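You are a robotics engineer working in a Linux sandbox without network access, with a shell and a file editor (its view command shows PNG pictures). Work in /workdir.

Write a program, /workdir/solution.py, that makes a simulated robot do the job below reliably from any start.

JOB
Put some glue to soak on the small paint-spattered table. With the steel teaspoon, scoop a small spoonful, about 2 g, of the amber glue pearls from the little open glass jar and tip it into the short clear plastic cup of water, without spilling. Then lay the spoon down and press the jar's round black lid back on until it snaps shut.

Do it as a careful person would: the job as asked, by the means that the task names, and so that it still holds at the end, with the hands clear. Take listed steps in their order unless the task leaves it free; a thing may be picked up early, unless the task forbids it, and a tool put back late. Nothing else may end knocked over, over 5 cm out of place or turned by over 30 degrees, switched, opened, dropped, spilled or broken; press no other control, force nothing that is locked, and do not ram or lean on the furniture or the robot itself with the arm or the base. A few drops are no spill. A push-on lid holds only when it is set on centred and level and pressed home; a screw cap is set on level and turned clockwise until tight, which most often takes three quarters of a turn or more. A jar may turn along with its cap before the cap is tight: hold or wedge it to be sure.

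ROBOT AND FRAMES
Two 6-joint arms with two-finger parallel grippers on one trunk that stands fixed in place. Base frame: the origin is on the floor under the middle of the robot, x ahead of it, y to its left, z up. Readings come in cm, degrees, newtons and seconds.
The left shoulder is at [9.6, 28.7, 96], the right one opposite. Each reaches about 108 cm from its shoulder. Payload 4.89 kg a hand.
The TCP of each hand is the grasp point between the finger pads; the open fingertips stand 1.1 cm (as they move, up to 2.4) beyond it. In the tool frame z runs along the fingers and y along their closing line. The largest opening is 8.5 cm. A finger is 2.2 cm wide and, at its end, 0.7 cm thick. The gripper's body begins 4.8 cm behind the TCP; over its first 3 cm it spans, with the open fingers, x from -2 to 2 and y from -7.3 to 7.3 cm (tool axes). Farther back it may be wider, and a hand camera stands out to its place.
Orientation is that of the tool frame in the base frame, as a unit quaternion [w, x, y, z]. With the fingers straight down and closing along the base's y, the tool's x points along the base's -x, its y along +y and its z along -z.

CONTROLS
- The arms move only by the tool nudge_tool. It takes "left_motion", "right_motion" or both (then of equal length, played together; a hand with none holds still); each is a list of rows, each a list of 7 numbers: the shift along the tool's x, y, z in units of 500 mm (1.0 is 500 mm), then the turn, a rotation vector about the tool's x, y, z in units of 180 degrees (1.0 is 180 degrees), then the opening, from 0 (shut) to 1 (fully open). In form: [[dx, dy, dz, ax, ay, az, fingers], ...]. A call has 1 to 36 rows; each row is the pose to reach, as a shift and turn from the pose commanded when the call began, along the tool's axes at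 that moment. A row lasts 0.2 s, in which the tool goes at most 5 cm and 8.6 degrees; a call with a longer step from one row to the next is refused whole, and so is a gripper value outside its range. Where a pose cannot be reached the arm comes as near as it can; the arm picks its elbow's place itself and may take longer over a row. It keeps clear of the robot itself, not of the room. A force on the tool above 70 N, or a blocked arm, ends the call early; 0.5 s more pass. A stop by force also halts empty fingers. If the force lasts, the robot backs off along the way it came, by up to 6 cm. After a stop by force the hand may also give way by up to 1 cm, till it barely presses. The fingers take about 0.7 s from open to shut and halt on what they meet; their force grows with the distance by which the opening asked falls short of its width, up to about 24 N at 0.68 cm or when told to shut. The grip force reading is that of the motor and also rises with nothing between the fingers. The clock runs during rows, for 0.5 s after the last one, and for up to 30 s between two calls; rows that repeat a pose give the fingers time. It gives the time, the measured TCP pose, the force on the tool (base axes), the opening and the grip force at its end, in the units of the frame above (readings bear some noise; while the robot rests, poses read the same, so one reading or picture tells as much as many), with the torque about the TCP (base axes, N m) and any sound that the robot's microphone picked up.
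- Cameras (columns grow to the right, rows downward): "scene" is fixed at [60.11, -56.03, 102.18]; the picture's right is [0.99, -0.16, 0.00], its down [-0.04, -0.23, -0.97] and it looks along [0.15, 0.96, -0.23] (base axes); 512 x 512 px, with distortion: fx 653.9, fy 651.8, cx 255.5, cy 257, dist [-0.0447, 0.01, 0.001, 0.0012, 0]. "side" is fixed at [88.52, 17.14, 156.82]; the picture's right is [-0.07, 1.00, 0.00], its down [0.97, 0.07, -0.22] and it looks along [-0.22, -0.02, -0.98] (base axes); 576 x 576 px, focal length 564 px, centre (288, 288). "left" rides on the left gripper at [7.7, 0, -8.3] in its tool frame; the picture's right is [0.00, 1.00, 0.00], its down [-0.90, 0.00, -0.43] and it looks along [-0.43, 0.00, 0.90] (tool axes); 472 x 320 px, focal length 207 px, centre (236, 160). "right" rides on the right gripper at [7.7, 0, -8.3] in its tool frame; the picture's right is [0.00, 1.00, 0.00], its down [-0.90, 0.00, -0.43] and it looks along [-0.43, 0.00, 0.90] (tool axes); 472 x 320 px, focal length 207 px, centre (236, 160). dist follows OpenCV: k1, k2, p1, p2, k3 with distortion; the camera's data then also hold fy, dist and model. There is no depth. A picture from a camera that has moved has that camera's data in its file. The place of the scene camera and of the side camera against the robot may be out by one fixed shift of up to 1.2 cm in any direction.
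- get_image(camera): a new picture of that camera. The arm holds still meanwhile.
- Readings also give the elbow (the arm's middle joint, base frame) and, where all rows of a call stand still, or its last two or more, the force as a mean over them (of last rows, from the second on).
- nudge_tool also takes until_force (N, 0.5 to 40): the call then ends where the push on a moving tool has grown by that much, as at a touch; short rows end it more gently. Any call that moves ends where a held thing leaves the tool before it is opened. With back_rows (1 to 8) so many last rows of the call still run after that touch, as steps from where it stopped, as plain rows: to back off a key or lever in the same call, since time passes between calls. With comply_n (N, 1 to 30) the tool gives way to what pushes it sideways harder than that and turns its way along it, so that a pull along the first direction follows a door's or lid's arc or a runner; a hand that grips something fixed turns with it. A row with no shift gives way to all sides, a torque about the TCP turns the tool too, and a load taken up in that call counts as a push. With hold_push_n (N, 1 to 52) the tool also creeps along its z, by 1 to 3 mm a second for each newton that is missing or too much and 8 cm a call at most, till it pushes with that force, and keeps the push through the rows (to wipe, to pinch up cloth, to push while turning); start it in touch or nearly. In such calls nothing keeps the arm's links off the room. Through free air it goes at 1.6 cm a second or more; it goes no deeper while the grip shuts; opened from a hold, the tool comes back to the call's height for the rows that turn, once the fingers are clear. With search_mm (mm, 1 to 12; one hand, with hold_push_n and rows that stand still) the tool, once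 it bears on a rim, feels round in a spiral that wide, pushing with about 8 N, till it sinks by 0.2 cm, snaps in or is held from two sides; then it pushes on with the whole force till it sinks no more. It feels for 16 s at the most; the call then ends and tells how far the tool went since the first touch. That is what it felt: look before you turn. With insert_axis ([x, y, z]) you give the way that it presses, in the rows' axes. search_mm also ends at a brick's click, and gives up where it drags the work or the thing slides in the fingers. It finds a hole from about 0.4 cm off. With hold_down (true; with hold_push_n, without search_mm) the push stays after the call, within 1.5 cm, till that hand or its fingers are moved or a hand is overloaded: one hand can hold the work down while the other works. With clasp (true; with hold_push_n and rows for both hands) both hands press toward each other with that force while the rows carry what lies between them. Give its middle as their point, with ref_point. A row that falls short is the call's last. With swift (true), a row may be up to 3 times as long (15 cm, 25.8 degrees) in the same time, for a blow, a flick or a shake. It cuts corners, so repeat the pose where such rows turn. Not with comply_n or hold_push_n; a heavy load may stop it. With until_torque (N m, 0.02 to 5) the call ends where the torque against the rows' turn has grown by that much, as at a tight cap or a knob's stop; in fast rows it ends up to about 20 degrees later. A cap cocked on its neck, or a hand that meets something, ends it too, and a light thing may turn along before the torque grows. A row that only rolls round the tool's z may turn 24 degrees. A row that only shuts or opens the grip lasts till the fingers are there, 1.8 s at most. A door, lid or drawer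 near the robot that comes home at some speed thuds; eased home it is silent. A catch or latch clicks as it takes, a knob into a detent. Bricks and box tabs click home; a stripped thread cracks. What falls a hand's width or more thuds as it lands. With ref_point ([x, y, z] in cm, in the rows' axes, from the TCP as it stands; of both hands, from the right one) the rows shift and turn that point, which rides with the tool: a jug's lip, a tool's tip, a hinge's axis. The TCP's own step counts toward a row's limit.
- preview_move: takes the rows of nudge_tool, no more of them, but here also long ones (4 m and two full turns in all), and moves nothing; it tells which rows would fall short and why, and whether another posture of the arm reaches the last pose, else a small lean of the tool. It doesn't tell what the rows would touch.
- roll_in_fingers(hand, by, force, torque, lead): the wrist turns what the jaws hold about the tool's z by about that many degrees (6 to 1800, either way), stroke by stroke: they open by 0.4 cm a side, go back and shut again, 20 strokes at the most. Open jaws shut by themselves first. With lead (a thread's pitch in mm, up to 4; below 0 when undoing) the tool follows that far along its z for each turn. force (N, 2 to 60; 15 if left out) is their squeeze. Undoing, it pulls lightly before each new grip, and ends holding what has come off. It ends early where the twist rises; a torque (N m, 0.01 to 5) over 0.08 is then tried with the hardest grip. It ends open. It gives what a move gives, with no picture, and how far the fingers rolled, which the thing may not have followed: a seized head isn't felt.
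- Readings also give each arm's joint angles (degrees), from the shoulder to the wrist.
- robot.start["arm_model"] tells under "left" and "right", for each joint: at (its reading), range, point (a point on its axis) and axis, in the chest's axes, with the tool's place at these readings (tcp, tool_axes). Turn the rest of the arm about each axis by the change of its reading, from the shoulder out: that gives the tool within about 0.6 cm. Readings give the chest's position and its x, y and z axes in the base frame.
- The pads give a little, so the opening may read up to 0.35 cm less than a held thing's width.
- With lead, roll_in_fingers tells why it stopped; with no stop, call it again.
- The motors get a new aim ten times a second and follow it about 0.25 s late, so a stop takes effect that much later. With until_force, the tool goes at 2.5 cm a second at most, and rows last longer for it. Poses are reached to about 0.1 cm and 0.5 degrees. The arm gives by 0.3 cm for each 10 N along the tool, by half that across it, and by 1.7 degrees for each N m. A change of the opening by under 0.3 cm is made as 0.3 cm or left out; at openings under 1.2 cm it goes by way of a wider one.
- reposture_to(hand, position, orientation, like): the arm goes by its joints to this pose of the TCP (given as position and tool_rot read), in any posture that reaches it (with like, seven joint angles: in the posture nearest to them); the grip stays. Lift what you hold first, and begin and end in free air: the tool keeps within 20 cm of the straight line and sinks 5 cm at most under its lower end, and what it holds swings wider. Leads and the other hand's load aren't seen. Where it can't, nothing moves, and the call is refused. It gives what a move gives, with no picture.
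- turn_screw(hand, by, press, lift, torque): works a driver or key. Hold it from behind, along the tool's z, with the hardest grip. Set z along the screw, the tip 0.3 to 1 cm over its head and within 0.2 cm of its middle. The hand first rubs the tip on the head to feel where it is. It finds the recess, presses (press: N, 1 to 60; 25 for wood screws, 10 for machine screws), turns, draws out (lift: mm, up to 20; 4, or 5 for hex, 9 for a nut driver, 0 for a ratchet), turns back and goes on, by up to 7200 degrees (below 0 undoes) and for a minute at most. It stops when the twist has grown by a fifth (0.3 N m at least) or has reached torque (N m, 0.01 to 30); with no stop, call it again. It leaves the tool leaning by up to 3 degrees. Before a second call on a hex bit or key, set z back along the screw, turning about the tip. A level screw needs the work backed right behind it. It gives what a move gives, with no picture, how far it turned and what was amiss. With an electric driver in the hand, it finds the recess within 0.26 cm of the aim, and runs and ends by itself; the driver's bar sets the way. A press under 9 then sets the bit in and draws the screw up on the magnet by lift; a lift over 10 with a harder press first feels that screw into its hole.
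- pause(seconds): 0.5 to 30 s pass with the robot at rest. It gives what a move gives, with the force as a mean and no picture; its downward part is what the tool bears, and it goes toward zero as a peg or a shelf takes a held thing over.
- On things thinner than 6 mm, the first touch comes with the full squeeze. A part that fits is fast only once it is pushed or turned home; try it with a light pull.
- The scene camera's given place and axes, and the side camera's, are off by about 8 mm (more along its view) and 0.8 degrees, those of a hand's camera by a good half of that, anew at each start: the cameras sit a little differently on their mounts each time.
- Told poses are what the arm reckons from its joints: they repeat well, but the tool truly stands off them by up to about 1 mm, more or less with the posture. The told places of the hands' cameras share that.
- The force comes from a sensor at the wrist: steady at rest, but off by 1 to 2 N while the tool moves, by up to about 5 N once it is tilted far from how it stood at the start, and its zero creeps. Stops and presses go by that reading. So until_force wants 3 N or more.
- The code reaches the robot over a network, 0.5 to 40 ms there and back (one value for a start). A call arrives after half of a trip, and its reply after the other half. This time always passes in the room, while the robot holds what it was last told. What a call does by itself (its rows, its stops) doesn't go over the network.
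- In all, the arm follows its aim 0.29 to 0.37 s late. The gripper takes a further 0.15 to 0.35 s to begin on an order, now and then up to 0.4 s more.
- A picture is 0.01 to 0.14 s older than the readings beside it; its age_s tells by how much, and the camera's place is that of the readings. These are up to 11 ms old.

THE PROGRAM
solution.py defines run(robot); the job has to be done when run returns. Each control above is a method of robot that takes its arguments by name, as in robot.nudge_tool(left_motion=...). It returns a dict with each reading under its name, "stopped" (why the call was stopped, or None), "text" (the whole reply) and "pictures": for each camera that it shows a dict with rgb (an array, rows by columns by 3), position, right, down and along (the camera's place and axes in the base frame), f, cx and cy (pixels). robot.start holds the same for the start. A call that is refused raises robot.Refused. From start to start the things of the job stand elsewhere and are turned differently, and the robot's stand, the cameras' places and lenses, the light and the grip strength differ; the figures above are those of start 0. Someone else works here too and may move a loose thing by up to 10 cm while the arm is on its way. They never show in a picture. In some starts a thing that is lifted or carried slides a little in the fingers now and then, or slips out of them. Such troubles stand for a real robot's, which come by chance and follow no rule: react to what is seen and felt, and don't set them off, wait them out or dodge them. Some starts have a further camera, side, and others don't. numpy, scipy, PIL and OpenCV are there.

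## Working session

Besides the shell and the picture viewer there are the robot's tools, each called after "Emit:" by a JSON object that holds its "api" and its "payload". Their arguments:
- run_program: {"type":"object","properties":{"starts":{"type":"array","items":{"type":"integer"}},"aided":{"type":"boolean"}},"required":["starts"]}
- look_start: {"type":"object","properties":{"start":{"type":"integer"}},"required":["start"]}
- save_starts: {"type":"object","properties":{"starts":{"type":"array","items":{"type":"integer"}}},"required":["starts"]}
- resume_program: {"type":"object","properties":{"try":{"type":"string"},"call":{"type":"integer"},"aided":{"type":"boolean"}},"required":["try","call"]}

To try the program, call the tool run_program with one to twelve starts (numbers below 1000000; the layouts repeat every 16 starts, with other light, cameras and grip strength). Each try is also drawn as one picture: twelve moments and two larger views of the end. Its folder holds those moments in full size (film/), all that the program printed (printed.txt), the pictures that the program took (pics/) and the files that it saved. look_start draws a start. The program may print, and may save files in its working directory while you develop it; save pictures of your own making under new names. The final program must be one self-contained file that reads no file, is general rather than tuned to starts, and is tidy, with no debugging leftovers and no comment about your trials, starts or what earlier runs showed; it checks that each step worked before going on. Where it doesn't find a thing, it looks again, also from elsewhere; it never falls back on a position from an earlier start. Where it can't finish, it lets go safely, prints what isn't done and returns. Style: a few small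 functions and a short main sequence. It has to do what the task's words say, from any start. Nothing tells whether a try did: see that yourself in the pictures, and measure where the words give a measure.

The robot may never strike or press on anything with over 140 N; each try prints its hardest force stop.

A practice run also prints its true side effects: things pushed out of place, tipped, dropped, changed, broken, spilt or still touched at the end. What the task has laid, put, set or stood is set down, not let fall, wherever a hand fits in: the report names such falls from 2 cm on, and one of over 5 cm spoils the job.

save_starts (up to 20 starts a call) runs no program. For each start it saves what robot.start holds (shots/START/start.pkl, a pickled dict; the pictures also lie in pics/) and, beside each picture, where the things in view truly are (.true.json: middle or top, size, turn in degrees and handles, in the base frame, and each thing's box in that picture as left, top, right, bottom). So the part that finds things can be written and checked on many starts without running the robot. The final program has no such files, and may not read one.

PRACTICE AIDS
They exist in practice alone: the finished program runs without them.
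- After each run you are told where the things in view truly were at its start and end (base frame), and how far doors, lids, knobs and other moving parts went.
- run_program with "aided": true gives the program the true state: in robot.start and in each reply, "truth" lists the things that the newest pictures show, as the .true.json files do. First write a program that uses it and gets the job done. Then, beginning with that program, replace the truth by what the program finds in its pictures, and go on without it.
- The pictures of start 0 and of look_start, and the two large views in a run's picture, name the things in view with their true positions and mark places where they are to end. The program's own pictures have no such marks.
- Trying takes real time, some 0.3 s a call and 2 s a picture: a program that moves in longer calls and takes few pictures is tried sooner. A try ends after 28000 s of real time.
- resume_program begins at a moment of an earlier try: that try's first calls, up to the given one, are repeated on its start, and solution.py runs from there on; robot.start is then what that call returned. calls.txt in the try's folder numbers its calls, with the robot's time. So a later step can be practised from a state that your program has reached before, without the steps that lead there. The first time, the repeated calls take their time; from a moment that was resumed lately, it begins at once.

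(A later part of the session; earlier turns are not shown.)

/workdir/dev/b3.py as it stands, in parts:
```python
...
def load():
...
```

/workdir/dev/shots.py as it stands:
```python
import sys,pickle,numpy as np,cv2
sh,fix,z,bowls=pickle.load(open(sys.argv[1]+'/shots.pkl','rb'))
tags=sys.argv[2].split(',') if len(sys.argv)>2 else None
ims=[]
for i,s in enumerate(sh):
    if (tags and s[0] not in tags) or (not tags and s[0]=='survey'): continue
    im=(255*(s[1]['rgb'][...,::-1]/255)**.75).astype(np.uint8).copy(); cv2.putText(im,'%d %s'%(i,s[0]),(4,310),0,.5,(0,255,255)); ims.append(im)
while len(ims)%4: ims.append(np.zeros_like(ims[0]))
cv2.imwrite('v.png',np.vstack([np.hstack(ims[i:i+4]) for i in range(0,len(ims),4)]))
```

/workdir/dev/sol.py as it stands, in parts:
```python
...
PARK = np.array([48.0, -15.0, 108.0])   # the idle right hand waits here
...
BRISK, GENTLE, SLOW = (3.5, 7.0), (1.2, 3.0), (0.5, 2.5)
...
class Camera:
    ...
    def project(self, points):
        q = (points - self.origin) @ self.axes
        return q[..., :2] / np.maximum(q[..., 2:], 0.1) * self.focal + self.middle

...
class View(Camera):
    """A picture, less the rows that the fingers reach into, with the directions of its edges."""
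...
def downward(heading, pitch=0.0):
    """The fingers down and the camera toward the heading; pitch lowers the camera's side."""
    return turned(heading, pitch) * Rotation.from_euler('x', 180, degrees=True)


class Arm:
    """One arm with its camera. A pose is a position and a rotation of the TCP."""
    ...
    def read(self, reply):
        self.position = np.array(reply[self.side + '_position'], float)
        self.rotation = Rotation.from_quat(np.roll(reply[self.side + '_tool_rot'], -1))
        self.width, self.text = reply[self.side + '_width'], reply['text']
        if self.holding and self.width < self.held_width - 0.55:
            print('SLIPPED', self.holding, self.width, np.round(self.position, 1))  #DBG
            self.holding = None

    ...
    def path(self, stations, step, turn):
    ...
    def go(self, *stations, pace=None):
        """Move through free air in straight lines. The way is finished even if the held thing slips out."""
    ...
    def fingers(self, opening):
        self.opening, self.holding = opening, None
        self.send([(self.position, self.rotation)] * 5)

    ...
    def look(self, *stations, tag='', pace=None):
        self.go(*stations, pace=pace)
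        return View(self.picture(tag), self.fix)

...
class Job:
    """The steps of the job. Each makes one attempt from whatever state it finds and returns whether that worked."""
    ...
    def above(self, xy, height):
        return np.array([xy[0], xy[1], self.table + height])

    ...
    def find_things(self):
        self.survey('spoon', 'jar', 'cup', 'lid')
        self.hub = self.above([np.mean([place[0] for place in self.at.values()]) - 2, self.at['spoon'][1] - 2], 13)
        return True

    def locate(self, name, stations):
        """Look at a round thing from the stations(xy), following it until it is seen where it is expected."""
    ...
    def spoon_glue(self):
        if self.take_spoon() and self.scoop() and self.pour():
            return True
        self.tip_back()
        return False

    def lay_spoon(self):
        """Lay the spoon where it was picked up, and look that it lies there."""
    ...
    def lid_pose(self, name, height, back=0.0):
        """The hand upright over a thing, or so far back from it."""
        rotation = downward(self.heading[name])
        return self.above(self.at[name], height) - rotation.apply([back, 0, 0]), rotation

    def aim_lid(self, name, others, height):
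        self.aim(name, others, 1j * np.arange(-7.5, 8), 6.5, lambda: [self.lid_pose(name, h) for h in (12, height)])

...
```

Emit:
{"api": "run_program", "payload": {"starts": [43,45]}}

```text
start 43: the program ran to its end; ended at 277 s after 181 calls; force stops 0; side effects: none; picture: runs/026_start43/film.png
truly, at the start (base frame, cm): teaspoon middle [94.4, 38.7, 67.1], turned -12.0 degrees; glue pearls jar middle [90.0, 9.7, 68.5], turned 21.0 degrees; plastic water cup middle [76.1, 12.7, 69.9], turned 4.0 degrees; water lily slat middle [44.5, 65.9, 97.9], turned 0.0 degrees; coppered lily slat middle [52.4, 65.9, 97.9], turned 0.0 degrees; laurel slat middle [36.8, 65.8, 97.6], turned 0.0 degrees; square-headed lily slat middle [60.6, 65.9, 98.2], turned 0.0 degrees; silvered olive slat middle [29.0, 65.8, 97.5], turned 0.0 degrees; pale lily slat middle [69.1, 65.9, 98.1], turned 0.0 degrees; olive slat middle [21.2, 65.8, 97.5], turned 0.0 degrees; hook chain middle [26.8, 62.2, 68.5], turned to 0.0 degrees (shut -70.0, open 70.0); paint rag middle [78.3, 45.6, 67.9], its own corners [[70.0, 44.1, 65.7], [83.7, 41.1, 66.4], [86.0, 46.0, 66.4], [73.0, 49.4, 66.1]], 36% lying open; grape slat middle [77.9, 65.9, 98.0], turned 0.0 degrees; bead string middle [24.7, 61.9, 65.7]; olive slat middle [13.7, 65.7, 97.0], turned 0.0 degrees
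truly, at the end (base frame, cm): teaspoon middle [94.5, 38.6, 67.2], turned -13.0 degrees; glue pearls jar middle [89.7, 9.5, 68.5], turned 23.0 degrees; plastic water cup middle [76.1, 12.7, 69.9], turned 4.0 degrees; plastic palette middle [89.4, 37.0, 66.2], turned -90.0 degrees; paint rag middle [78.3, 45.6, 67.9], its own corners [[70.0, 44.1, 65.7], [83.7, 41.2, 66.4], [86.0, 46.0, 66.4], [73.0, 49.4, 66.1]], 36% lying open; rinsing mug middle [86.0, 52.4, 69.6], turned 135.0 degrees; fine brush middle [108.0, 37.3, 84.9], turned 77.0 degrees; picture card middle [108.8, 41.8, 84.5], turned -90.0 degrees; dark blue pot lid middle [109.6, 33.3, 73.6], turned -92.0 degrees; wicker basket middle [109.2, 41.2, 79.2], turned -88.0 degrees; red paint pot middle [109.6, 39.2, 70.6], turned -89.0 degrees; dark blue paint pot middle [109.6, 33.3, 70.6], turned -92.0 degrees; green earth pot lid middle [109.6, 25.6, 73.6], turned -88.0 degrees; white paint pot middle [109.6, 45.2, 70.6], turned -91.0 degrees; fine brush middle [100.9, 17.7, 66.2], turned 94.0 degrees; green earth paint pot middle [109.6, 25.6, 70.6], turned -88.0 degrees
truly, parts that move: hook chain turns from -70 (shut) to 70 (open) degrees: 0 at the start, 0 to 0 on the way, 0 at the end

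start 45: the program ran to its end; ended at 235 s after 144 calls; force stops 0; side effects: none; picture: runs/026_start45/film.png
truly, at the start (base frame, cm): teaspoon middle [88.8, 40.4, 67.1], turned -9.0 degrees; glue pearls jar middle [72.8, 23.4, 68.5], turned 175.0 degrees; plastic water cup middle [77.6, 10.5, 69.9], turned -102.0 degrees; square-headed lily slat middle [55.6, 65.9, 98.2], turned 0.0 degrees; coppered lily slat middle [47.5, 65.9, 97.9], turned 0.0 degrees; pale lily slat middle [64.1, 65.9, 98.1], turned 0.0 degrees; water lily slat middle [39.5, 65.9, 97.9], turned 0.0 degrees; grape slat middle [72.9, 65.9, 98.0], turned 0.0 degrees; paint rag middle [73.3, 45.6, 67.9], its own corners [[65.0, 44.1, 65.7], [78.7, 41.1, 66.4], [81.0, 46.0, 66.4], [68.0, 49.4, 66.1]], 36% lying open; rinsing mug middle [81.0, 52.4, 69.6], turned 135.0 degrees; plastic palette middle [84.3, 37.0, 66.2], turned -90.0 degrees
truly, at the end (base frame, cm): teaspoon middle [88.9, 40.4, 67.1], turned -10.0 degrees; glue pearls jar middle [72.7, 23.4, 68.5], turned 174.0 degrees; plastic water cup middle [77.6, 10.5, 69.9], turned -102.0 degrees; plastic palette middle [84.4, 37.0, 66.2], turned -90.0 degrees; paint rag middle [73.3, 45.6, 67.9], its own corners [[65.0, 44.0, 65.7], [78.7, 41.1, 66.4], [81.0, 46.0, 66.4], [68.0, 49.4, 66.1]], 36% lying open; rinsing mug middle [81.0, 52.4, 69.6], turned 135.0 degrees; glue pearls lid middle [72.7, 23.4, 70.8], turned -90.0 degrees; fine brush middle [103.0, 37.3, 84.9], turned 77.0 degrees; picture card middle [103.8, 41.8, 84.5], turned -90.0 degrees; red pot lid middle [104.6, 39.2, 73.6], turned -89.0 degrees; wicker basket middle [104.2, 41.1, 79.2], turned -88.0 degrees; dark blue pot lid middle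 [104.6, 33.3, 73.6], turned -92.0 degrees; red paint pot middle [104.6, 39.2, 70.6], turned -89.0 degrees; dark blue paint pot middle [104.6, 33.3, 70.6], turned -92.0 degrees; white paint pot middle [104.6, 45.2, 70.6], turned -91.0 degrees; raw sienna pot lid middle [104.6, 51.1, 73.6], turned -88.0 degrees
```

```bash
cd /workdir && for r in runs/026_*; do echo == $r; cat $r/log.txt; done; cat runs/026_start45/snap.txt | cut -c1-700; python3 dev/shots.py runs/026_start45 incup,end,laid; cp v.png v1.png; python3 dev/shots.py runs/026_start43 incup,end,laid; python3 -c "
import cv2,numpy as np
cv2.imwrite('v.png',np.vstack([cv2.imread('v1.png')[:320],cv2.imread('v.png')[:320]]))"
```

```text
== runs/026_start43
fix [ 0.19 -0.05  0.77] [-0.2   0.05 -0.02] 66.01
  spoon [ 94.58  38.61 347.67] score 0.88
(jar 0.27) (cup 0.41) (lid 0.32) spoon look [ 94.52  38.5  348.39] score 1.12 offset 0
spoon look [ 94.52  38.7  346.83] score 0.99 offset 0
touch [0.01 0.03 0.05]
grip spoon 0.76
held [ 0.  12.2  0.8] score 1.60 fill 0.00 0.76
(cup 0.34) locate cup [76.09 12.67] moved 0.02
(jar 0.41) locate jar [89.99  9.7 ] moved 0.08
aim jar 210
held [ 0.1 13.   0.7] score 1.55 fill 0.00 0.76
pitch 38 held [ 0.1 13.6  0.8] score 1.08 fill 2.33 0.76
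pitch 40 held [ 0.1 13.3  0.7] score 0.98 fill 2.42 0.76
pitch 42 held [ 0.  13.9  0.8] score 1.10 fill 2.41 0.76
pitch 44 held [ 0.  14.3  0.7] score 1.09 fill 2.34 0.76
pitch 46 held [ 0.1 13.7  0.8] score 1.13 fill 2.29 0.76
pitch 48 held [ 0.1 13.7  0.5] score 1.25 fill 1.48 0.76
aim cup 180
(cup 0.29) locate cup [76.09 12.59] moved 0.08
held [ 0.5 16.9  0.8] score 2.12 fill 1.59 0.73
held [ 0.8 18.3  0.8] score 2.28 fill 0.00 0.67
held [ 0.9 16.9 -0.5] score 1.70 fill 0.02 0.67
lay True [ 0.   -0.08  0.14]
laid [ 94.64  38.65 346.07] score 1.01
aim lid 205
(lid 0.38) locate lid [93.   18.92] moved 0.06
aim lid 205
lid touch [ 0.01 -0.02  1.03]
grip lid 7.25
aim jar 180
(jar 0.41) locate jar [89.96  9.61] moved 0.09
lid slide -0.22 score 0.59
set [-0.04 -0.05  6.67] gap 5.00 7.25
set [-0.28 -0.09  5.96] gap 4.29 7.25
press True 7.62
== runs/026_start45
fix [-0.09  0.09  0.7 ] [ 0.43  0.15 -0.27] 66.16
  spoon [ 88.98  40.42 350.67] score 0.90
(jar 0.49) (cup 0.42) (lid 0.35) spoon look [ 88.92  40.45 350.2 ] score 1.05 offset 0
spoon look [ 88.93  40.46 349.95] score 0.92 offset 0
touch [0.01 0.   0.02]
grip spoon 0.77
held [-0.   9.5 -0.3] score 1.63 fill 0.02 0.77
(cup 0.40) locate cup [77.65 10.49] moved 0.01
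(jar 0.53) locate jar [72.83 23.36] moved 0.10
aim jar 180
held [-0.1 10.1 -0.1] score 1.80 fill 0.00 0.77
pitch 38 held [ 0.   8.9 -0. ] score 1.51 fill 1.80 0.77
pitch 40 held [ 0.   8.8 -0.2] score 1.51 fill 1.65 0.77
aim cup 180
(cup 0.32) locate cup [77.62 10.47] moved 0.03
held [-0.   9.2 -0.2] score 1.74 fill 1.76 0.77
held [-0.   9.5 -0.1] score 1.94 fill 0.00 0.77
held [ 0.1  9.8 -0.2] score 1.55 fill 0.00 0.77
lay True [-0.   -0.03 -0.02]
laid [ 88.97  40.51 348.68] score 1.01
aim lid 180
(lid 0.39) locate lid [88.02 18.93] moved 0.14
aim lid 180
lid touch [0.04 0.06 0.99]
grip lid 7.24
aim jar 180
(jar 0.52) locate jar [72.87 23.35] moved 0.04
lid slide -0.14 score 1.14
set [0.01 0.04 6.53] gap 4.98 7.24
set [-0.12  0.09  5.9 ] gap 4.35 7.24
press True 7.58
time: 222.7
left_position: [72.69, 23.44, 73.74]
left_tool_rot: [0.0, 0.0, 1.0, -0.001]
left_contact_force: [-6.0, 1.8, 20.1]
left_mean force: [-5.45, 1.51, 17.52]
left_wrist_torque: [-0.07, 0.11, 0.0]
left_width: 0.0
left_grasp_force: 20.1
left_joint angles: [4.3, 45.6, 0.0, 89.7, 135.3, 89.8, 4.3]
left_elbow: [36.19, 39.01, 125.71]
right_position: [47.91, -14.99, 107.98]
right_tool_rot: [0.001, 0.001, 1.0, 0.0]
right_contact_force: [0.0, -0.7, 0.3]
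right_mean force: [0.16, -0.65, 0.32]
right_wrist_torque: [0.12, 0.01, 0.0]
right_width: 8.51
right_grasp_force: 0.0
right_joint angles: [17.2, -0.8, 0.0, 100.1, 99.4, 90.0, 17.2]
right_elbow: [5.17, -41.49, 138.49]
left joints allow a turn about the tool's z of: [180.0, -170.0]
chest position: [-0.06, -0.02, 96.01]
chest axes: [[1.0, 0.0, 0.0006], [0.0, 1.0, 0.0001], [-0.0006, -0.0001, 1.0]]
heard: snap
```

View /workdir/v.png

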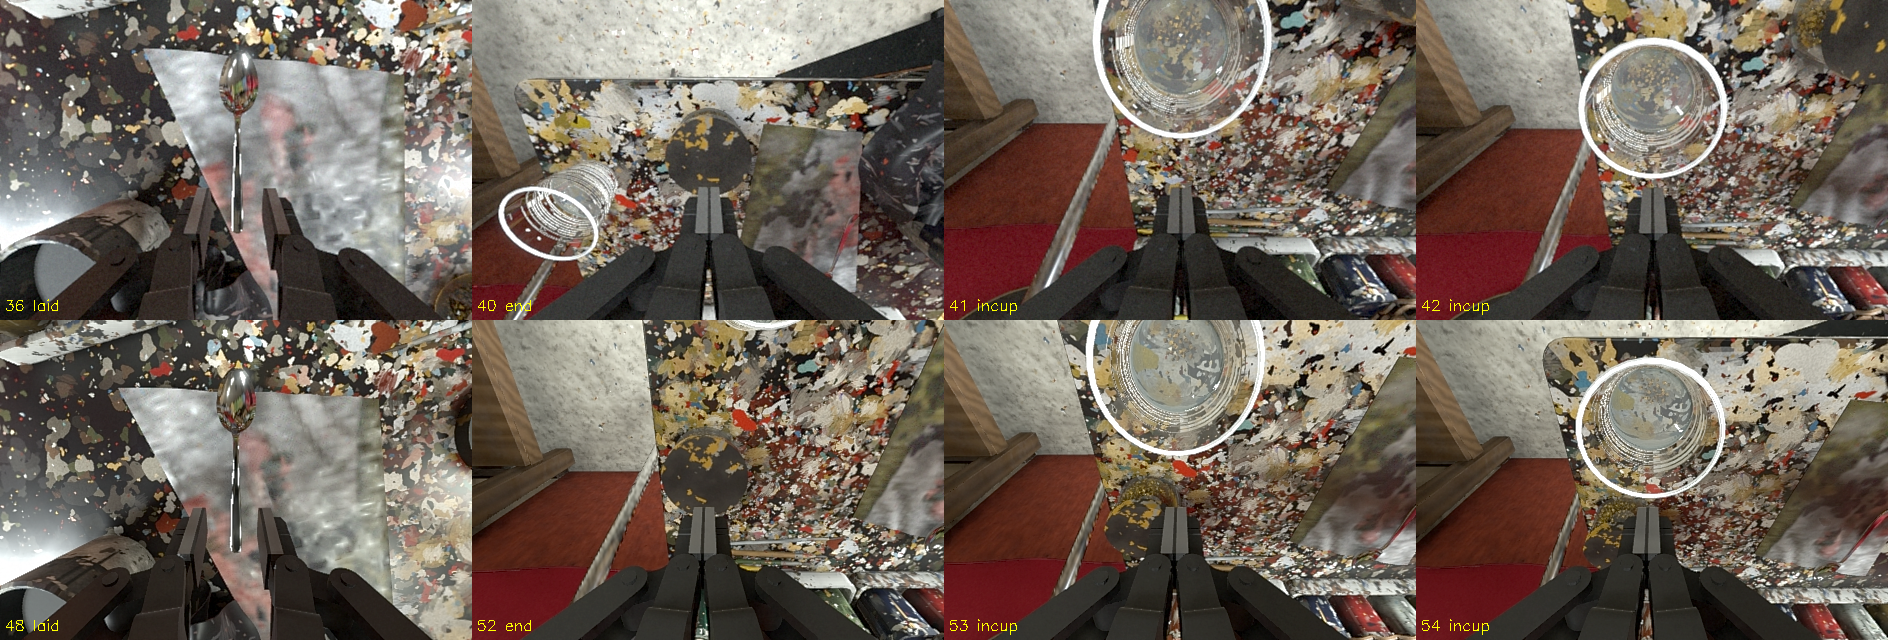

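```bash
cd /workdir && cat > dev/incup.py <<'E'
import sys,pickle,re; sys.path.insert(0,'dev')
from sol import *
ims=[]
for r in sys.argv[1:]:
    sh,fix,z,bowls=pickle.load(open(r+'/shots.pkl','rb'))
    c=[np.array(m.split(),float) for m in re.findall(r'locate cup \[(.*?)\]',open(r+'/log.txt').read())][-1]
    X,Y=np.meshgrid(np.arange(-3,3,.0125),np.arange(-3,3,.0125),indexing='ij')
    for s in sh:
        if s[0]=='incup':
            v=View(s[1],fix); uv=v.project(np.dstack([X+c[0],Y+c[1],np.full_like(X,z+.5)])).astype(np.float32)
            im=cv2.remap(s[1]['rgb'],uv,None,cv2.INTER_LANCZOS4)[...,::-1].astype(np.float32)
            m=np.median(im.reshape(-1,3),0); ims.append(np.clip((im-m)*3+128,0,255).astype(np.uint8))
while len(ims)%4: ims.append(ims[0]*0)
cv2.imwrite('v.png',np.vstack([np.hstack(ims[i:i+4]) for i in range(0,len(ims),4)]))
E
python3 dev/incup.py runs/026_*
```

```text
(no output)
```

View /workdir/v.png

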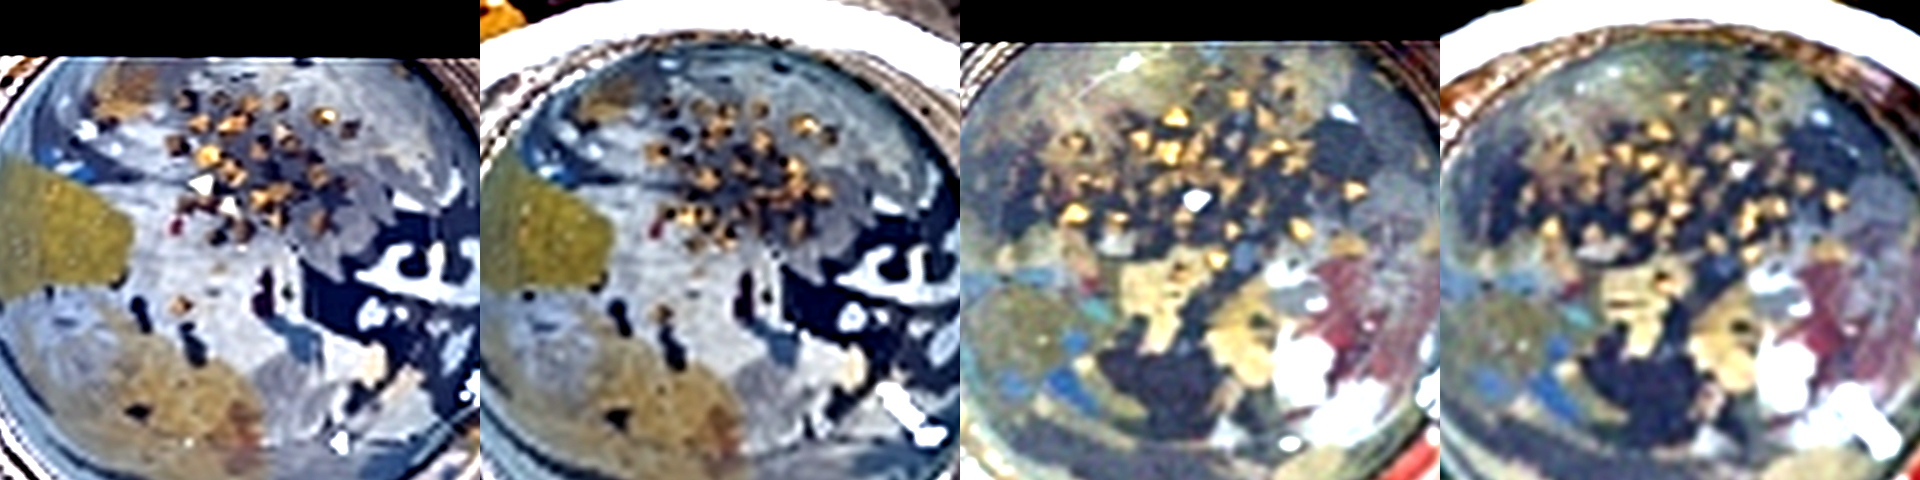

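```bash
cd /workdir && ls shots | head -30; python3 - <<'E'
import json,glob
f=sorted(glob.glob('shots/*/pics/*side.true.json'))[0]
d=json.load(open(f))
t=d['things'] if isinstance(d,dict) else d
for x in t:
    if any(k in x['name'] for k in ('glue','cup','spoon')): print(x)
if isinstance(d,dict): print([k for k in d])
E
grep -n -i "gram\| g\b\|0.044\|dens" dev/*.py | grep -v "sol" | head -20; grep -il "gram" runs/*/printed.txt | head; cat dev/bed.py | head -40; cat dev/meas2.py | head -30
```

```text
0
1
10
11
12
13
14
15
2
3
4
5
6
7
8
9
{'name': 'teaspoon', 'centre': [87.2, 32.5, 67.1], 'size': [14.0, 2.9, 1.4], 'yaw': 25.0, 'tilt': 1, 'foot_top_z': [66.3, 67.9], 'handles': [[85.4, 31.7, 67.0]], 'box': [368, 375, 410, 463]}
{'name': 'glue pearls jar', 'centre': [77.7, 21.0, 68.5], 'size': [6.8, 6.8, 5.0], 'yaw': -48.0, 'tilt': 0, 'foot_top_z': [66.0, 71.0], 'box': [295, 325, 341, 372]}
{'name': 'plastic water cup', 'centre': [78.0, 11.0, 69.9], 'size': [7.4, 7.4, 7.8], 'yaw': -90.0, 'tilt': 0, 'foot_top_z': [66.0, 73.8], 'box': [225, 316, 277, 368]}
['time_s', 'things']
dev/b3.py:36:        g=np.gradient(blur(m.astype(np.float32),2),axis=1); xs=[2.2,2.5,2.75,3,3.5,4,4.5,5,5.5,6,6.4,6.7]
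dev/b4.py:16:        h=held(tries); g=lambda k: sample(M,view.project(h(C+(rim-C)*k))).mean(1)
dev/base.py:20:        return [list(s.R.T @ (p - s.p) / 50) + list(Rot.from_matrix(s.R.T @ R).as_rotvec() / np.pi) + [g] for p, R, g in poses]
dev/base.py:28:    def line(s, p, R=None, g=None, step=3.5, turn=7.5, hold=1):
dev/base.py:30:        g = s.grip if g is None else g
dev/base.py:34:        out = [(s.p + (p - s.p) * k / n, s.R @ Rot.from_rotvec(rv * k / n).as_matrix(), g) for k in range(1, n + 1)]
dev/base.py:36:    def move(s, p, R=None, g=None, step=3.5, turn=7.5, hold=1, **kw):
dev/base.py:37:        return s.play(s.line(p, R, g, step, turn, hold), **kw)
dev/bed.py:7:    g=np.arange(-3.3,3.3,1/res); X,Y=np.meshgrid(g+c[0],g+c[1],indexing='ij')
dev/exp1.py:15:    g = sp - 3 * u
dev/exp1.py:17:    a.move([g[0], g[1], 88], down(yaw))
dev/exp1.py:18:    a.move([g[0], g[1], 70.5], down(yaw)); shot('pre')
dev/exp1.py:19:    r = a.move([g[0], g[1], 67.5], down(yaw), step=0.2, until_force=4); shot('touch'); print(r['text'])
dev/exp1.py:21:    a.move(a.p, g=0, hold=5); shot('grip')
dev/exp1.py:23:    a.move([g[0], g[1], 85], down(yaw), step=2); shot('lift')
dev/exp3.py:19:    a.move(a.p, g=0.75, hold=5); shot('grip'); print(a.r['text'])
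dev/exp3.py:24:    a.move(a.p, g=1, hold=4); shot('open')
dev/exp3.py:26:    a.move([j[0], j[1], 78], down(180), g=0.3, hold=4)
dev/exp4.py:14:    a.move([70, 5, 82], down(180), g=0.3); shot('a', 'scene')
dev/exp4.py:15:    a.move([70, 5, 82], down(90), g=0.3); shot('b', 'scene')
import sys; sys.path.insert(0,'dev')
import meas
from meas import *
from scipy.ndimage import gaussian_filter as gf
sh=pickle.load(open('runs/008_start0/shots.pkl','rb'))
def hmap(pics,c=(77.7,21.05),res=15):
    g=np.arange(-3.3,3.3,1/res); X,Y=np.meshgrid(g+c[0],g+c[1],indexing='ij')
    zs=np.arange(66.8,70.3,.05); C=[]
    for z in zs:
        N=[];W=[]
        for p in pics:
            uv=proj(p,np.dstack([X,Y,np.full_like(X,z)])).astype(np.float32)
            im=cv2.remap(p['rgb'][...,0].astype(np.float32),uv[...,0],uv[...,1],cv2.INTER_CUBIC)
            im=np.log(np.clip(im,5,200)); im-=gf(im,3); im/=np.sqrt(gf(im**2,4)+1e-3)
            ok=(uv[...,1]>1)&~((abs(uv[...,0]-236)<37)&(uv[...,1]<125))
            N.append(im*ok)
        N=np.array(N); C.append(gf((N.sum(0)**2-(N**2).sum(0)),3))
    C=np.array(C); H=zs[C.argmax(0)]; r=np.hypot(X-c[0],Y-c[1])
    return H,r,C.max(0)
out=[]
for name in ('bed0','bed1'):
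    H,r,c=hmap([s[1] for s in sh if s[0]==name])
    print(name,[ (R,round(H[r<R].mean(),3),round(np.median(H[r<R]),3)) for R in (1.5,2,2.5,2.8)])
    out.append(cv2.resize(cv2.applyColorMap(np.clip((H-67.3)/2.2*255,0,255).astype(np.uint8),cv2.COLORMAP_JET)*(r<3.05)[...,None],None,fx=5,fy=5,interpolation=0))
cv2.imwrite('v.png',np.hstack(out))
import sys; sys.path.insert(0,'dev')
import meas
from meas import *
meas.x=np.zeros(7)
sh=pickle.load(open('runs/007_start0/shots.pkl','rb'))
ims=[rect(s[1],s[2],np.array([1,0,0]),np.array([0,0,1]),(-13,11),(-4,26),26) for s in sh[:3]]
cv2.imwrite('v.png',np.hstack(ims))
```

```bash
cd /workdir && for r in runs/00[2-9]_* runs/01[2-9]_*; do echo "== $r $(wc -l < $r/printed.txt)"; head -c 500 $r/printed.txt; echo; done | cut -c1-260 | head -120
```

```text
== runs/002_start0 29
dict_keys(['stopped', 'text', 'time', 'left_position', 'left_tool_rot', 'left_contact_force', 'left_wrist_torque', 'left_width', 'left_grasp_force', 'left_joint angles', 'left_elbow', 'right_position', 'right_tool_rot', 'right_contact_force', 'right_wrist_torq
dict_keys(['teaspoon', 'glue pearls jar', 'plastic water cup', 'square-headed lily slat', 'copp
== runs/003_start0 15
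cal180 [88.58 24.46 88.  ] None [2.7, 74.5, 0.0, 5.9, 66.1, 89.5, 2.7]
cal120 [86.67 19.42 87.98] None [9.7, 64.8, 0.0, 26.6, 81.2, 101.1, -49.4]
cal60 [81.28 19.41 87.98] None [11.2, 45.2, 0.0, 68.1, 118.5, 104.0, -109.5]
cal180 [88.22 23.53 88.03] None [4.3, 76.2, 0.0, 2.3, 64.2, 92.8, -9.5]
cal240 [86.6  28.54 87.98] None [-3.7, 54.7, 0.0, 46.8, 93.1, 77.5, 55.7]
cal300 [81.42 28.64 87.96] None [-4.4, 39.6, 0.0, 78.6, 124.6, 76.5, 116.3]
jartop [81.17 20.93 73.28] None [5.0, 70.9, 0.0, 34.7, 
== runs/004_start0 101
pre [84.4  31.21 70.44] None 2.52 [-0.3  0.   0. ] [-1.9, 59.0, 0.0, 67.3, 126.3, 90.0, -156.8]
     {'name': 'teaspoon', 'centre': [87.2, 32.5, 67.1], 'yaw': 25.0, 'tilt': 1, 'foot_top_z': [66.3, 67.9], 'handles': [[85.4, 31.7, 67.0]]}
     {'name': 'glue pearls jar', 'centre': [77.7, 21.0, 68.5], 'yaw': -48.0, 'tilt': 0, 'foot_top_z': [66.0, 71.0]}
     {'name': 'plastic water cup', 'centre': [78.0, 11.0, 69.9], 'yaw': -90.0, 'tilt': 0, 'foot_top_z': [66.0, 73.8]}
touch [84.44 31.18 68.7 ] sto
== runs/005_start0 7
cup [90.01 33.   78.38] None 0.85 [ 0.1  0.  -0.1] [-3.0, 60.3, 0.0, 51.3, 111.8, 89.9, -2.9]
tip30 [90.01 33.01 74.22] None 0.85 [-0.3 -0.1  0.8] [-3.5, 57.4, 0.0, 79.4, 166.6, 88.4, -3.2]
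tip45 [89.02 33.03 76.08] None 0.85 [-1.2  0.4  1.2] [-3.9, 57.9, 0.0, 87.8, 190.7, 87.1, -2.7]
tip60 [87.85 32.93 77.32] None 0.85 [-1.4  0.   1.6] [-4.1, 62.1, 0.0, 91.4, 213.3, 86.3, -2.0]
tip75 [86.2  32.99 79.52] None 0.85 [-2.3  0.4  2.6] [-4.4, 66.9, 0.0, 91.8, 233.5, 85.8, -1.3]
end [86.   30.04 71.93
== runs/006_start0 73
over [93.01 19.06 76.  ] 8.53 [-0.2 -0.2 -0.4] [6.2, 72.9, 0.0, 29.3, 102.3, 90.0, 6.3] []
     {'name': 'glue pearls jar', 'centre': [77.7, 21.0, 68.5], 'size': [6.8, 6.8, 5.0], 'yaw': -48.0, 'tilt': 0, 'foot_top_z': [66.0, 71.0]}
     {'name': 'glue pearls lid', 'centre': [93.0, 19.0, 66.6], 'size': [7.3, 7.3, 1.1], 'yaw': -90.0, 'tilt': 0, 'foot_top_z': [66.0, 67.1]}
pre [93.04 18.96 69.01] 8.53 [-0.1  0.1  0.3] [6.3, 78.0, 0.0, 29.3, 107.4, 90.0, 6.3] []
     {'name': 'glue pearls jar', 'cen
== runs/007_start0 3
{'stopped': None, 'text': 'left hand would fall short: row 2 (row 2: joint 3 at its end (1 is at the shoulder); short by 5.3 cm and 0.0 degrees; no clear posture reaches the last pose from here; it does with the tool turned by [0.0, -30.0, 0.0] degrees about t
== runs/008_start0 16
bed0 [86.74 25.05 76.98] None 0.85 [ 0.1 -0.2 -0.5] [([83.7, 24.9, 75.2], 0), ([77.7, 21.0, 68.5], 0)]
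bed0 [86.69 17.1  76.94] None 0.85 [ 0.2  0.5 -0.2] [([83.7, 17.0, 75.2], 0), ([77.7, 21.0, 68.5], 0)]
bed0 [82.68 26.08 77.08] None 0.85 [ 0.3 -0.2 -0.2] [([79.7, 26.0, 75.3], 0), ([77.7, 21.0, 68.5], 0)]
bed0 [82.63 16.12 76.94] None 0.85 [ 0.   0.3 -0.2] [([79.6, 16.0, 75.2], 0), ([77.7, 21.0, 68.5], 0)]
in [82.43 21.11 74.27] None 0.85 [-1.   0.7  1.2] [([81.0, 21.0, 71.1], 36), ([77.7, 21.
== runs/009_start0 29
[77.83 21.04 75.99]
[77.63 21.   75.99]
[77.71 20.97 75.97]
[77.74 20.96 76.07]
[77.75 20.96 76.07]
[77.75 20.96 76.07]
[77.75 20.96 76.07]
start [77.75 20.96 76.07] 7.25 [ 0.3  0.2 -0.6] 23.7 [] [([77.7, 21.0, 68.5], 0), ([77.7, 20.9, 75.0], 0)]
above 0 0 [77.66 21.09 73.16] 7.25 [0.  0.4 0.5] 24.8 [] [([77.7, 21.0, 68.5], 0), ([77.7, 21.0, 72.0], 0)]
  set [77.74 21.08 71.99] 7.25 [0.  0.2 0.3] 27.0 ["stopped in row 8 (left hand): the force on the tool changed by as much as was asked; the comm
== runs/012_start32 40
fix [ 0.2   0.12 -0.6 ] [ 0.12 -0.    0.  ] 66.06
  spoon [87.15 32.38 25.91] score 0.93
  jar [77.9  21.05] score 0.42
  cup [77.9 11. ] score 0.44
  lid [92.9  18.95] score 0.35
spoon look [87.01 32.27 25.74] score 0.95 offset 0
spoon look [87.01 32.26 26.13] score 0.79 offset 0
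touch True [ 0.   -0.03 -0.03]
width 0.8
held [-0.17  1.44  0.51] score 1.41 cover 0.00 width 0.8
  jar [77.88 21.03] score 0.51
locate jar [77.65 20.93] moved 0.02
  cup [77.95 10.97] score 0.30
locate cup [77.96 10.9
== runs/013_start32 0

== runs/014_start32 1
[{'name': 'glue pearls jar', 'centre': [77.7, 21.0, 68.5], 'size': [6.8, 6.8, 5.0], 'yaw': -48.0, 'tilt': 0, 'foot_top_z': [66.0, 71.0]}, {'name': 'plastic water cup', 'centre': [78.0, 11.0, 69.9], 'size': [7.4, 7.4, 7.8], 'yaw': -90.0, 'tilt': 0, 'foot_top_z'

== runs/015_start32 5
held [ 0.04 -1.38  0.75] score 0.52 cover 0.00 width 0.8
held [-0.03 -2.46  0.11] score 0.59 cover 0.54 width 0.8
held [ 0.05  0.38 -0.21] score 0.58 cover 0.39 width 0.8
held [ 0.06  0.99 -0.04] score 0.50 cover 0.38 width 0.8
held [-0.1   0.94 -0.12] score 0.56 cover 0.30 width 0.8

== runs/016_start32 13
held [-0.01 -0.52  0.38] score 0.92 old 0.71 fill 0.00 width 0.8
held [0. 0. 0.] score 0.50 old 0.42 fill 2.00 width 0.8
held [ 0.01 -2.54  0.16] score 0.77 old 0.68 fill 2.03 width 0.8
held [0. 0. 0.] score 0.55 old 0.45 fill 2.14 width 0.8
held [0. 0. 0.] score 0.68 old 0.64 fill 2.15 width 0.8
held [ 0.03  2.17 -0.11] score 0.61 old 0.52 fill 1.39 width 0.8
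held [0. 0. 0.] score 0.73 old 0.69 fill 1.43 width 0.8
held [0. 0. 0.] score 0.59 old 0.54 fill 1.08 width 0.8
held [0. 0. 0.] score 0.7
== runs/017_start32 15
[77.73 20.93 73.86]
(0, 0) [3.000e-02 2.000e-02 7.269e+01] F [-0.1 -0.5 -0.1] T [ 0.08 -0.04 -0.01] at [ -66.7 -133.3]
(0.15, 0) [1.400e-01 2.000e-02 7.268e+01] F [0.2 0.  0.7] T [0.06 0.01 0.01] at [-1.4  8.3]
(-0.15, 0) [-1.30e-01 -5.00e-02  7.27e+01] F [-0.6 -0.4  0.8] T [ 0.13 -0.08  0.01] at [10.1 16.5]
(0, 0.15) [-3.000e-02  1.400e-01  7.268e+01] F [-0.3  0.1  0.2] T [-0.01 -0.07  0.02] at [41.2 -5.9]
(0, -0.15) [-1.000e-02 -1.100e-01  7.267e+01] F [ 0.1 -0.   0.7] T [-0.02  0.1   0.01] at
== runs/018_start32 13
[77.73 20.93 73.86]
(0.3, 0) 72.69 [ 0.41  0.   72.69] F [-1.4  0.3  8.6] T [-0.2  -0.03 -0.02] [-0.08, -0.08, 0.0] at [ 0.3 -2.3]
(-0.3, 0) 72.7 [-0.23 -0.09 72.66] F [-1.3 -0.6  8.5] T [ 0.21 -0.1  -0.01] [0.05, -0.09, 0.0] at [1.2 2.5]
(0, 0.35) 72.71 [ 0.04  0.32 72.7 ] F [-1.4  0.4  8.5] T [-0.02  0.05  0.01] [0.12, -0.06, -0.02] at [-0.6 -0.2]
(0, -0.3) 72.69 [ 0.08 -0.31 72.68] F [-0.9 -0.2  8.3] T [ 0.13 -0.01 -0.06] [0.02, 0.0, -0.01] at [0.1 1.6]
(0, 0) 72.69 [ 0.06 -0.03 72.66] F [-2.
== runs/019_start32 10
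(0.15, -0.1, 3) 72.66 [ 0.02 -0.02 72.09] 5.4 stopped in row 5 (left hand): it sank and bears again, or is held from two sides; the commanded pose is now the measured one ['the left tool went since the first touch: [-0.15, 0.1, -0.52]', 'stopped in row 5 (left
(-0.15, 0.1, 3) 72.64 [ 0.26  0.24 71.97] 10.2 stopped in row 5 (left hand): it sank and bears again, or is held from two sides; the co
```

```bash
cd /workdir && cat > dev/e7.py <<'E'

def run(robot):
    globals()['print'] = functools.partial(builtins.print, file=open('log.txt', 'w'), flush=True)
    Arm(robot, 'right').go((PARK, downward(180)))
    job = Job(robot); arm = job.arm; out = open('weigh.txt', 'w')
    def force(t=6):
        robot.pause(seconds=1)
        r = robot.pause(seconds=t)
        return r['left_mean force'][2], r['time']
    def weigh(name, other, height, opening, n=8):
        arm.opening = 1.0
        job.aim_lid(name, [other], height)
        job.locate(name, lambda xy: [job.lid_pose(name, 14, back=4)])
        arm.go(job.lid_pose(name, 12), job.lid_pose(name, height + 1), pace=GENTLE)
        seq = [force()]
        for k in range(n):
            arm.go(job.lid_pose(name, height), pace=SLOW); arm.fingers(opening); w = arm.width
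            arm.go(job.lid_pose(name, height + 1), pace=SLOW); seq.append(force())
            arm.go(job.lid_pose(name, height + .03), pace=(.2, 2)); arm.fingers(1.0)
            arm.go(job.lid_pose(name, height), pace=SLOW); arm.fingers(1.0)
            arm.go(job.lid_pose(name, height + 1), pace=SLOW); seq.append(force())
        f = np.array(seq)[:, 0]; d = f[1::2] - (f[:-1:2] + f[2::2]) / 2
        builtins.print(name, w, 'F', f, '\n   d', np.round(d, 3), 'mean %.3f +- %.3f' % (d.mean(), d.std() / np.sqrt(n - 1)), file=out, flush=True)
        arm.go(job.lid_pose(name, 14), pace=GENTLE)
    try:
        job.find_things()
        weigh('jar', 'cup', 4.0, 0.7)
        done = 0
        for _ in range(24):
            if job.spoon_glue():
                done += 1; print('DOSE', done)
                if done == 8: break
        builtins.print('doses', done, file=out, flush=True)
        job.lay_spoon()
        weigh('jar', 'cup', 4.0, 0.7)
        for back in (7, 4): job.arm.look((job.above(job.at['cup'] + [back, 0], 14), downward(180)), (job.above(job.at['cup'] + [back, 0], 11.5), downward(180, 10)), tag='incup')
    finally:
        pickle.dump(([s for s in job.arm.shots if s[0] in ('incup', 'jar')], job.arm.fix, job.table, BOWLS), open('shots.pkl', 'wb'))
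E
cat dev/sol.py dev/e7.py > solution.py
```

```text
(no output)
```

Emit:
{"api": "run_program", "payload": {"starts": [41,42,44,45], "aided": true}}

```text
start 41: the program ran to its end; ended at 1681 s after 1026 calls; force stops 0; side effects: none; picture: runs/027_start41/film.png
truly, at the start (base frame, cm): teaspoon middle [88.1, 32.9, 67.1], turned -132.0 degrees; glue pearls jar middle [75.0, 22.0, 68.5], turned -90.0 degrees; plastic water cup middle [75.7, 11.1, 69.9], turned -141.0 degrees; paint rag middle [73.3, 45.6, 67.9], its own corners [[65.0, 44.1, 65.7], [78.7, 41.1, 66.4], [81.0, 46.0, 66.4], [68.0, 49.4, 66.1]], 36% lying open; pale lily slat middle [64.1, 65.9, 98.1], turned 0.0 degrees; grape slat middle [72.9, 65.9, 98.0], turned 0.0 degrees; square-headed lily slat middle [55.6, 65.9, 98.2], turned 0.0 degrees; rinsing mug middle [81.0, 52.4, 69.6], turned 135.0 degrees; plastic palette middle [84.3, 37.0, 66.2], turned -90.0 degrees; picture card middle [103.8, 41.8, 84.5], turned -90.0 degrees; wicker basket middle [104.2, 41.1, 79.2], turned -88.0 degrees; glue pearls lid middle [88.0, 19.0, 66.6], turned -90.0 degrees; dark blue pot lid middle [104.6, 33.3, 73.6], turned -92.0 degrees; white paint pot middle [104.6, 45.2, 70.6], turned -91.0 degrees; red paint pot middle [104.6, 39.2, 70.6], turned -89.0 degrees; raw sienna paint pot middle [104.6, 51.1, 70.6], turned -88.0 degrees
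truly, at the end (base frame, cm): teaspoon middle [88.2, 32.9, 67.2], turned -132.0 degrees; glue pearls jar middle [75.1, 21.7, 68.5], turned -86.0 degrees; plastic water cup middle [75.7, 11.1, 69.9], turned -141.0 degrees; glue pearls lid middle [88.0, 19.0, 66.6], turned -90.0 degrees; fine brush middle [95.9, 17.7, 66.2], turned 94.0 degrees; fine brush middle [97.8, 15.4, 66.4], turned 87.0 degrees; fine brush middle [99.3, 14.9, 66.3], turned 87.0 degrees; fine brush middle [100.5, 13.2, 66.3], turned 87.0 degrees; red ochre pot lid middle [104.6, 13.7, 73.6], turned -89.0 degrees; dark green pot lid middle [104.6, 7.8, 73.6], turned -92.0 degrees; chrome maulstick middle [93.0, -1.2, 59.1], turned -90.0 degrees; red ochre paint pot middle [104.6, 13.7, 70.6], turned -89.0 degrees; dark green paint pot middle [104.6, 7.8, 70.6], turned -92.0 degrees; fine brush middle [105.6, 13.4, 74.2], turned 95.0 degrees; violet pot lid middle [104.6, 19.7, 73.6], turned -91.0 degrees; violet paint pot middle [104.6, 19.7, 70.6], turned -91.0 degrees

start 42: the program ran to its end; ended at 1873 s after 1110 calls; force stops 0; side effects: none; picture: runs/027_start42/film.png
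truly, at the start (base frame, cm): teaspoon middle [80.5, 37.1, 67.1], turned 99.0 degrees; glue pearls jar middle [70.0, 22.0, 68.5], turned -90.0 degrees; plastic water cup middle [72.6, 11.6, 69.9], turned -32.0 degrees; pale lily slat middle [59.1, 65.9, 98.1], turned 0.0 degrees; square-headed lily slat middle [50.6, 65.9, 98.2], turned 0.0 degrees; coppered lily slat middle [42.5, 65.9, 97.9], turned 0.0 degrees; grape slat middle [67.9, 65.9, 98.0], turned 0.0 degrees; water lily slat middle [34.5, 65.9, 97.9], turned 0.0 degrees; laurel slat middle [26.8, 65.8, 97.6], turned 0.0 degrees; paint rag middle [68.3, 45.6, 67.9], its own corners [[60.0, 44.1, 65.7], [73.7, 41.1, 66.4], [76.0, 46.0, 66.4], [63.0, 49.4, 66.1]], 36% lying open; rinsing mug middle [76.0, 52.4, 69.6], turned 135.0 degrees; silvered olive slat middle [19.0, 65.8, 97.5], turned 0.0 degrees; glue pearls lid middle [83.0, 19.0, 66.6], turned -90.0 degrees; chrome maulstick middle [88.0, -1.2, 59.1], turned -90.0 degrees; dark green pot lid middle [99.6, 7.8, 73.6], turned -92.0 degrees; fine brush middle [90.9, 17.7, 66.2], turned 94.0 degrees
truly, at the end (base frame, cm): teaspoon middle [80.5, 37.1, 67.1], turned 98.0 degrees; glue pearls jar middle [69.8, 21.9, 68.5], turned -92.0 degrees; plastic water cup middle [72.6, 11.6, 69.9], turned -32.0 degrees; glue pearls lid middle [83.0, 19.0, 66.6], turned -90.0 degrees; fine brush middle [90.9, 17.7, 66.2], turned 94.0 degrees; fine brush middle [92.8, 15.4, 66.4], turned 87.0 degrees; fine brush middle [94.3, 14.9, 66.3], turned 87.0 degrees; fine brush middle [95.5, 13.2, 66.3], turned 87.0 degrees; red ochre pot lid middle [99.6, 13.7, 73.6], turned -89.0 degrees; dark green pot lid middle [99.6, 7.8, 73.6], turned -92.0 degrees;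 red ochre paint pot middle [99.6, 13.7, 70.6], turned -89.0 degrees; fine brush middle [100.6, 13.4, 74.2], turned 95.0 degrees; dark green paint pot middle [99.6, 7.8, 70.6], turned -92.0 degrees; violet pot lid middle [99.6, 19.7, 73.6], turned -91.0 degrees; chrome maulstick middle [88.0, -1.2, 59.1], turned -90.0 degrees; violet paint pot middle [99.6, 19.7, 70.6], turned -91.0 degrees

start 44: the program ran to its end; ended at 1773 s after 1116 calls; force stops 0; side effects: none; picture: runs/027_start44/film.png
truly, at the start (base frame, cm): teaspoon middle [88.4, 36.6, 67.1], turned 56.0 degrees; glue pearls jar middle [70.3, 22.6, 68.5], turned -30.0 degrees; plastic water cup middle [74.4, 11.2, 69.9], turned -74.0 degrees; coppered lily slat middle [47.5, 65.9, 97.9], turned 0.0 degrees; square-headed lily slat middle [55.6, 65.9, 98.2], turned 0.0 degrees; water lily slat middle [39.5, 65.9, 97.9], turned 0.0 degrees; pale lily slat middle [64.1, 65.9, 98.1], turned 0.0 degrees; laurel slat middle [31.8, 65.8, 97.6], turned 0.0 degrees; grape slat middle [72.9, 65.9, 98.0], turned 0.0 degrees; paint rag middle [73.3, 45.6, 67.9], its own corners [[65.0, 44.1, 65.7], [78.7, 41.1, 66.4], [81.0, 46.0, 66.4], [68.0, 49.4, 66.1]], 36% lying open; chrome maulstick middle [93.0, -1.2, 59.1], turned -90.0 degrees; glue pearls lid middle [88.0, 19.0, 66.6], turned -90.0 degrees; silvered olive slat middle [24.0, 65.8, 97.5], turned 0.0 degrees; dark green pot lid middle [104.6, 7.8, 73.6], turned -92.0 degrees
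truly, at the end (base frame, cm): teaspoon middle [88.3, 36.6, 67.1], turned 55.0 degrees; glue pearls jar middle [70.1, 22.6, 68.5], turned -35.0 degrees; plastic water cup middle [74.4, 11.2, 69.9], turned -74.0 degrees; glue pearls lid middle [88.0, 19.0, 66.6], turned -90.0 degrees; fine brush middle [95.9, 17.7, 66.2], turned 94.0 degrees; fine brush middle [97.8, 15.4, 66.4], turned 87.0 degrees; fine brush middle [99.3, 14.9, 66.3], turned 87.0 degrees; fine brush middle [100.5, 13.2, 66.3], turned 87.0 degrees; red ochre pot lid middle [104.6, 13.7, 73.6], turned -89.0 degrees; dark green pot lid middle [104.6, 7.8, 73.6], turned -92.0 degrees; chrome maulstick middle [93.0, -1.2, 59.1], turned -90.0 degrees; red ochre paint pot middle [104.6, 13.7, 70.6], turned -89.0 degrees; dark green paint pot middle [104.6, 7.8, 70.6], turned -92.0 degrees; fine brush middle [105.6, 13.4, 74.2], turned 95.0 degrees; violet pot lid middle [104.6, 19.7, 73.6], turned -91.0 degrees; plastic palette middle [84.4, 36.9, 66.2], turned -90.0 degrees

start 45: the program ran to its end; ended at 1685 s after 976 calls; force stops 0; side effects: none; picture: runs/027_start45/film.png
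truly, at the start (base frame, cm): teaspoon middle [88.8, 40.4, 67.1], turned -9.0 degrees; glue pearls jar middle [72.8, 23.4, 68.5], turned 175.0 degrees; plastic water cup middle [77.6, 10.5, 69.9], turned -102.0 degrees; square-headed lily slat middle [55.6, 65.9, 98.2], turned 0.0 degrees; coppered lily slat middle [47.5, 65.9, 97.9], turned 0.0 degrees; pale lily slat middle [64.1, 65.9, 98.1], turned 0.0 degrees; water lily slat middle [39.5, 65.9, 97.9], turned 0.0 degrees; grape slat middle [72.9, 65.9, 98.0], turned 0.0 degrees; paint rag middle [73.3, 45.6, 67.9], its own corners [[65.0, 44.1, 65.7], [78.7, 41.1, 66.4], [81.0, 46.0, 66.4], [68.0, 49.4, 66.1]], 36% lying open; rinsing mug middle [81.0, 52.4, 69.6], turned 135.0 degrees; plastic palette middle [84.3, 37.0, 66.2], turned -90.0 degrees
truly, at the end (base frame, cm): teaspoon middle [88.9, 40.4, 67.1], turned -10.0 degrees; glue pearls jar middle [72.8, 23.3, 68.5], turned 179.0 degrees; plastic water cup middle [77.6, 10.5, 69.9], turned -102.0 degrees; glue pearls lid middle [88.0, 19.0, 66.6], turned -90.0 degrees; fine brush middle [95.9, 17.7, 66.2], turned 94.0 degrees; fine brush middle [97.8, 15.4, 66.4], turned 87.0 degrees; fine brush middle [99.3, 14.9, 66.3], turned 87.0 degrees; fine brush middle [100.5, 13.2, 66.3], turned 87.0 degrees; dark green pot lid middle [104.6, 7.8, 73.6], turned -92.0 degrees; red ochre pot lid middle [104.6, 13.7, 73.6], turned -89.0 degrees; dark green paint pot middle [104.6, 7.8, 70.6], turned -92.0 degrees; red ochre paint pot middle [104.6, 13.7, 70.6], turned -89.0 degrees; fine brush middle [105.6, 13.4, 74.2], turned 95.0 degrees; chrome maulstick middle [93.0, -1.2, 59.1], turned -90.0 degrees; violet pot lid middle [104.6, 19.7, 73.6], turned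 -91.0 degrees; violet paint pot middle [104.6, 19.7, 70.6], turned -91.0 degrees
```

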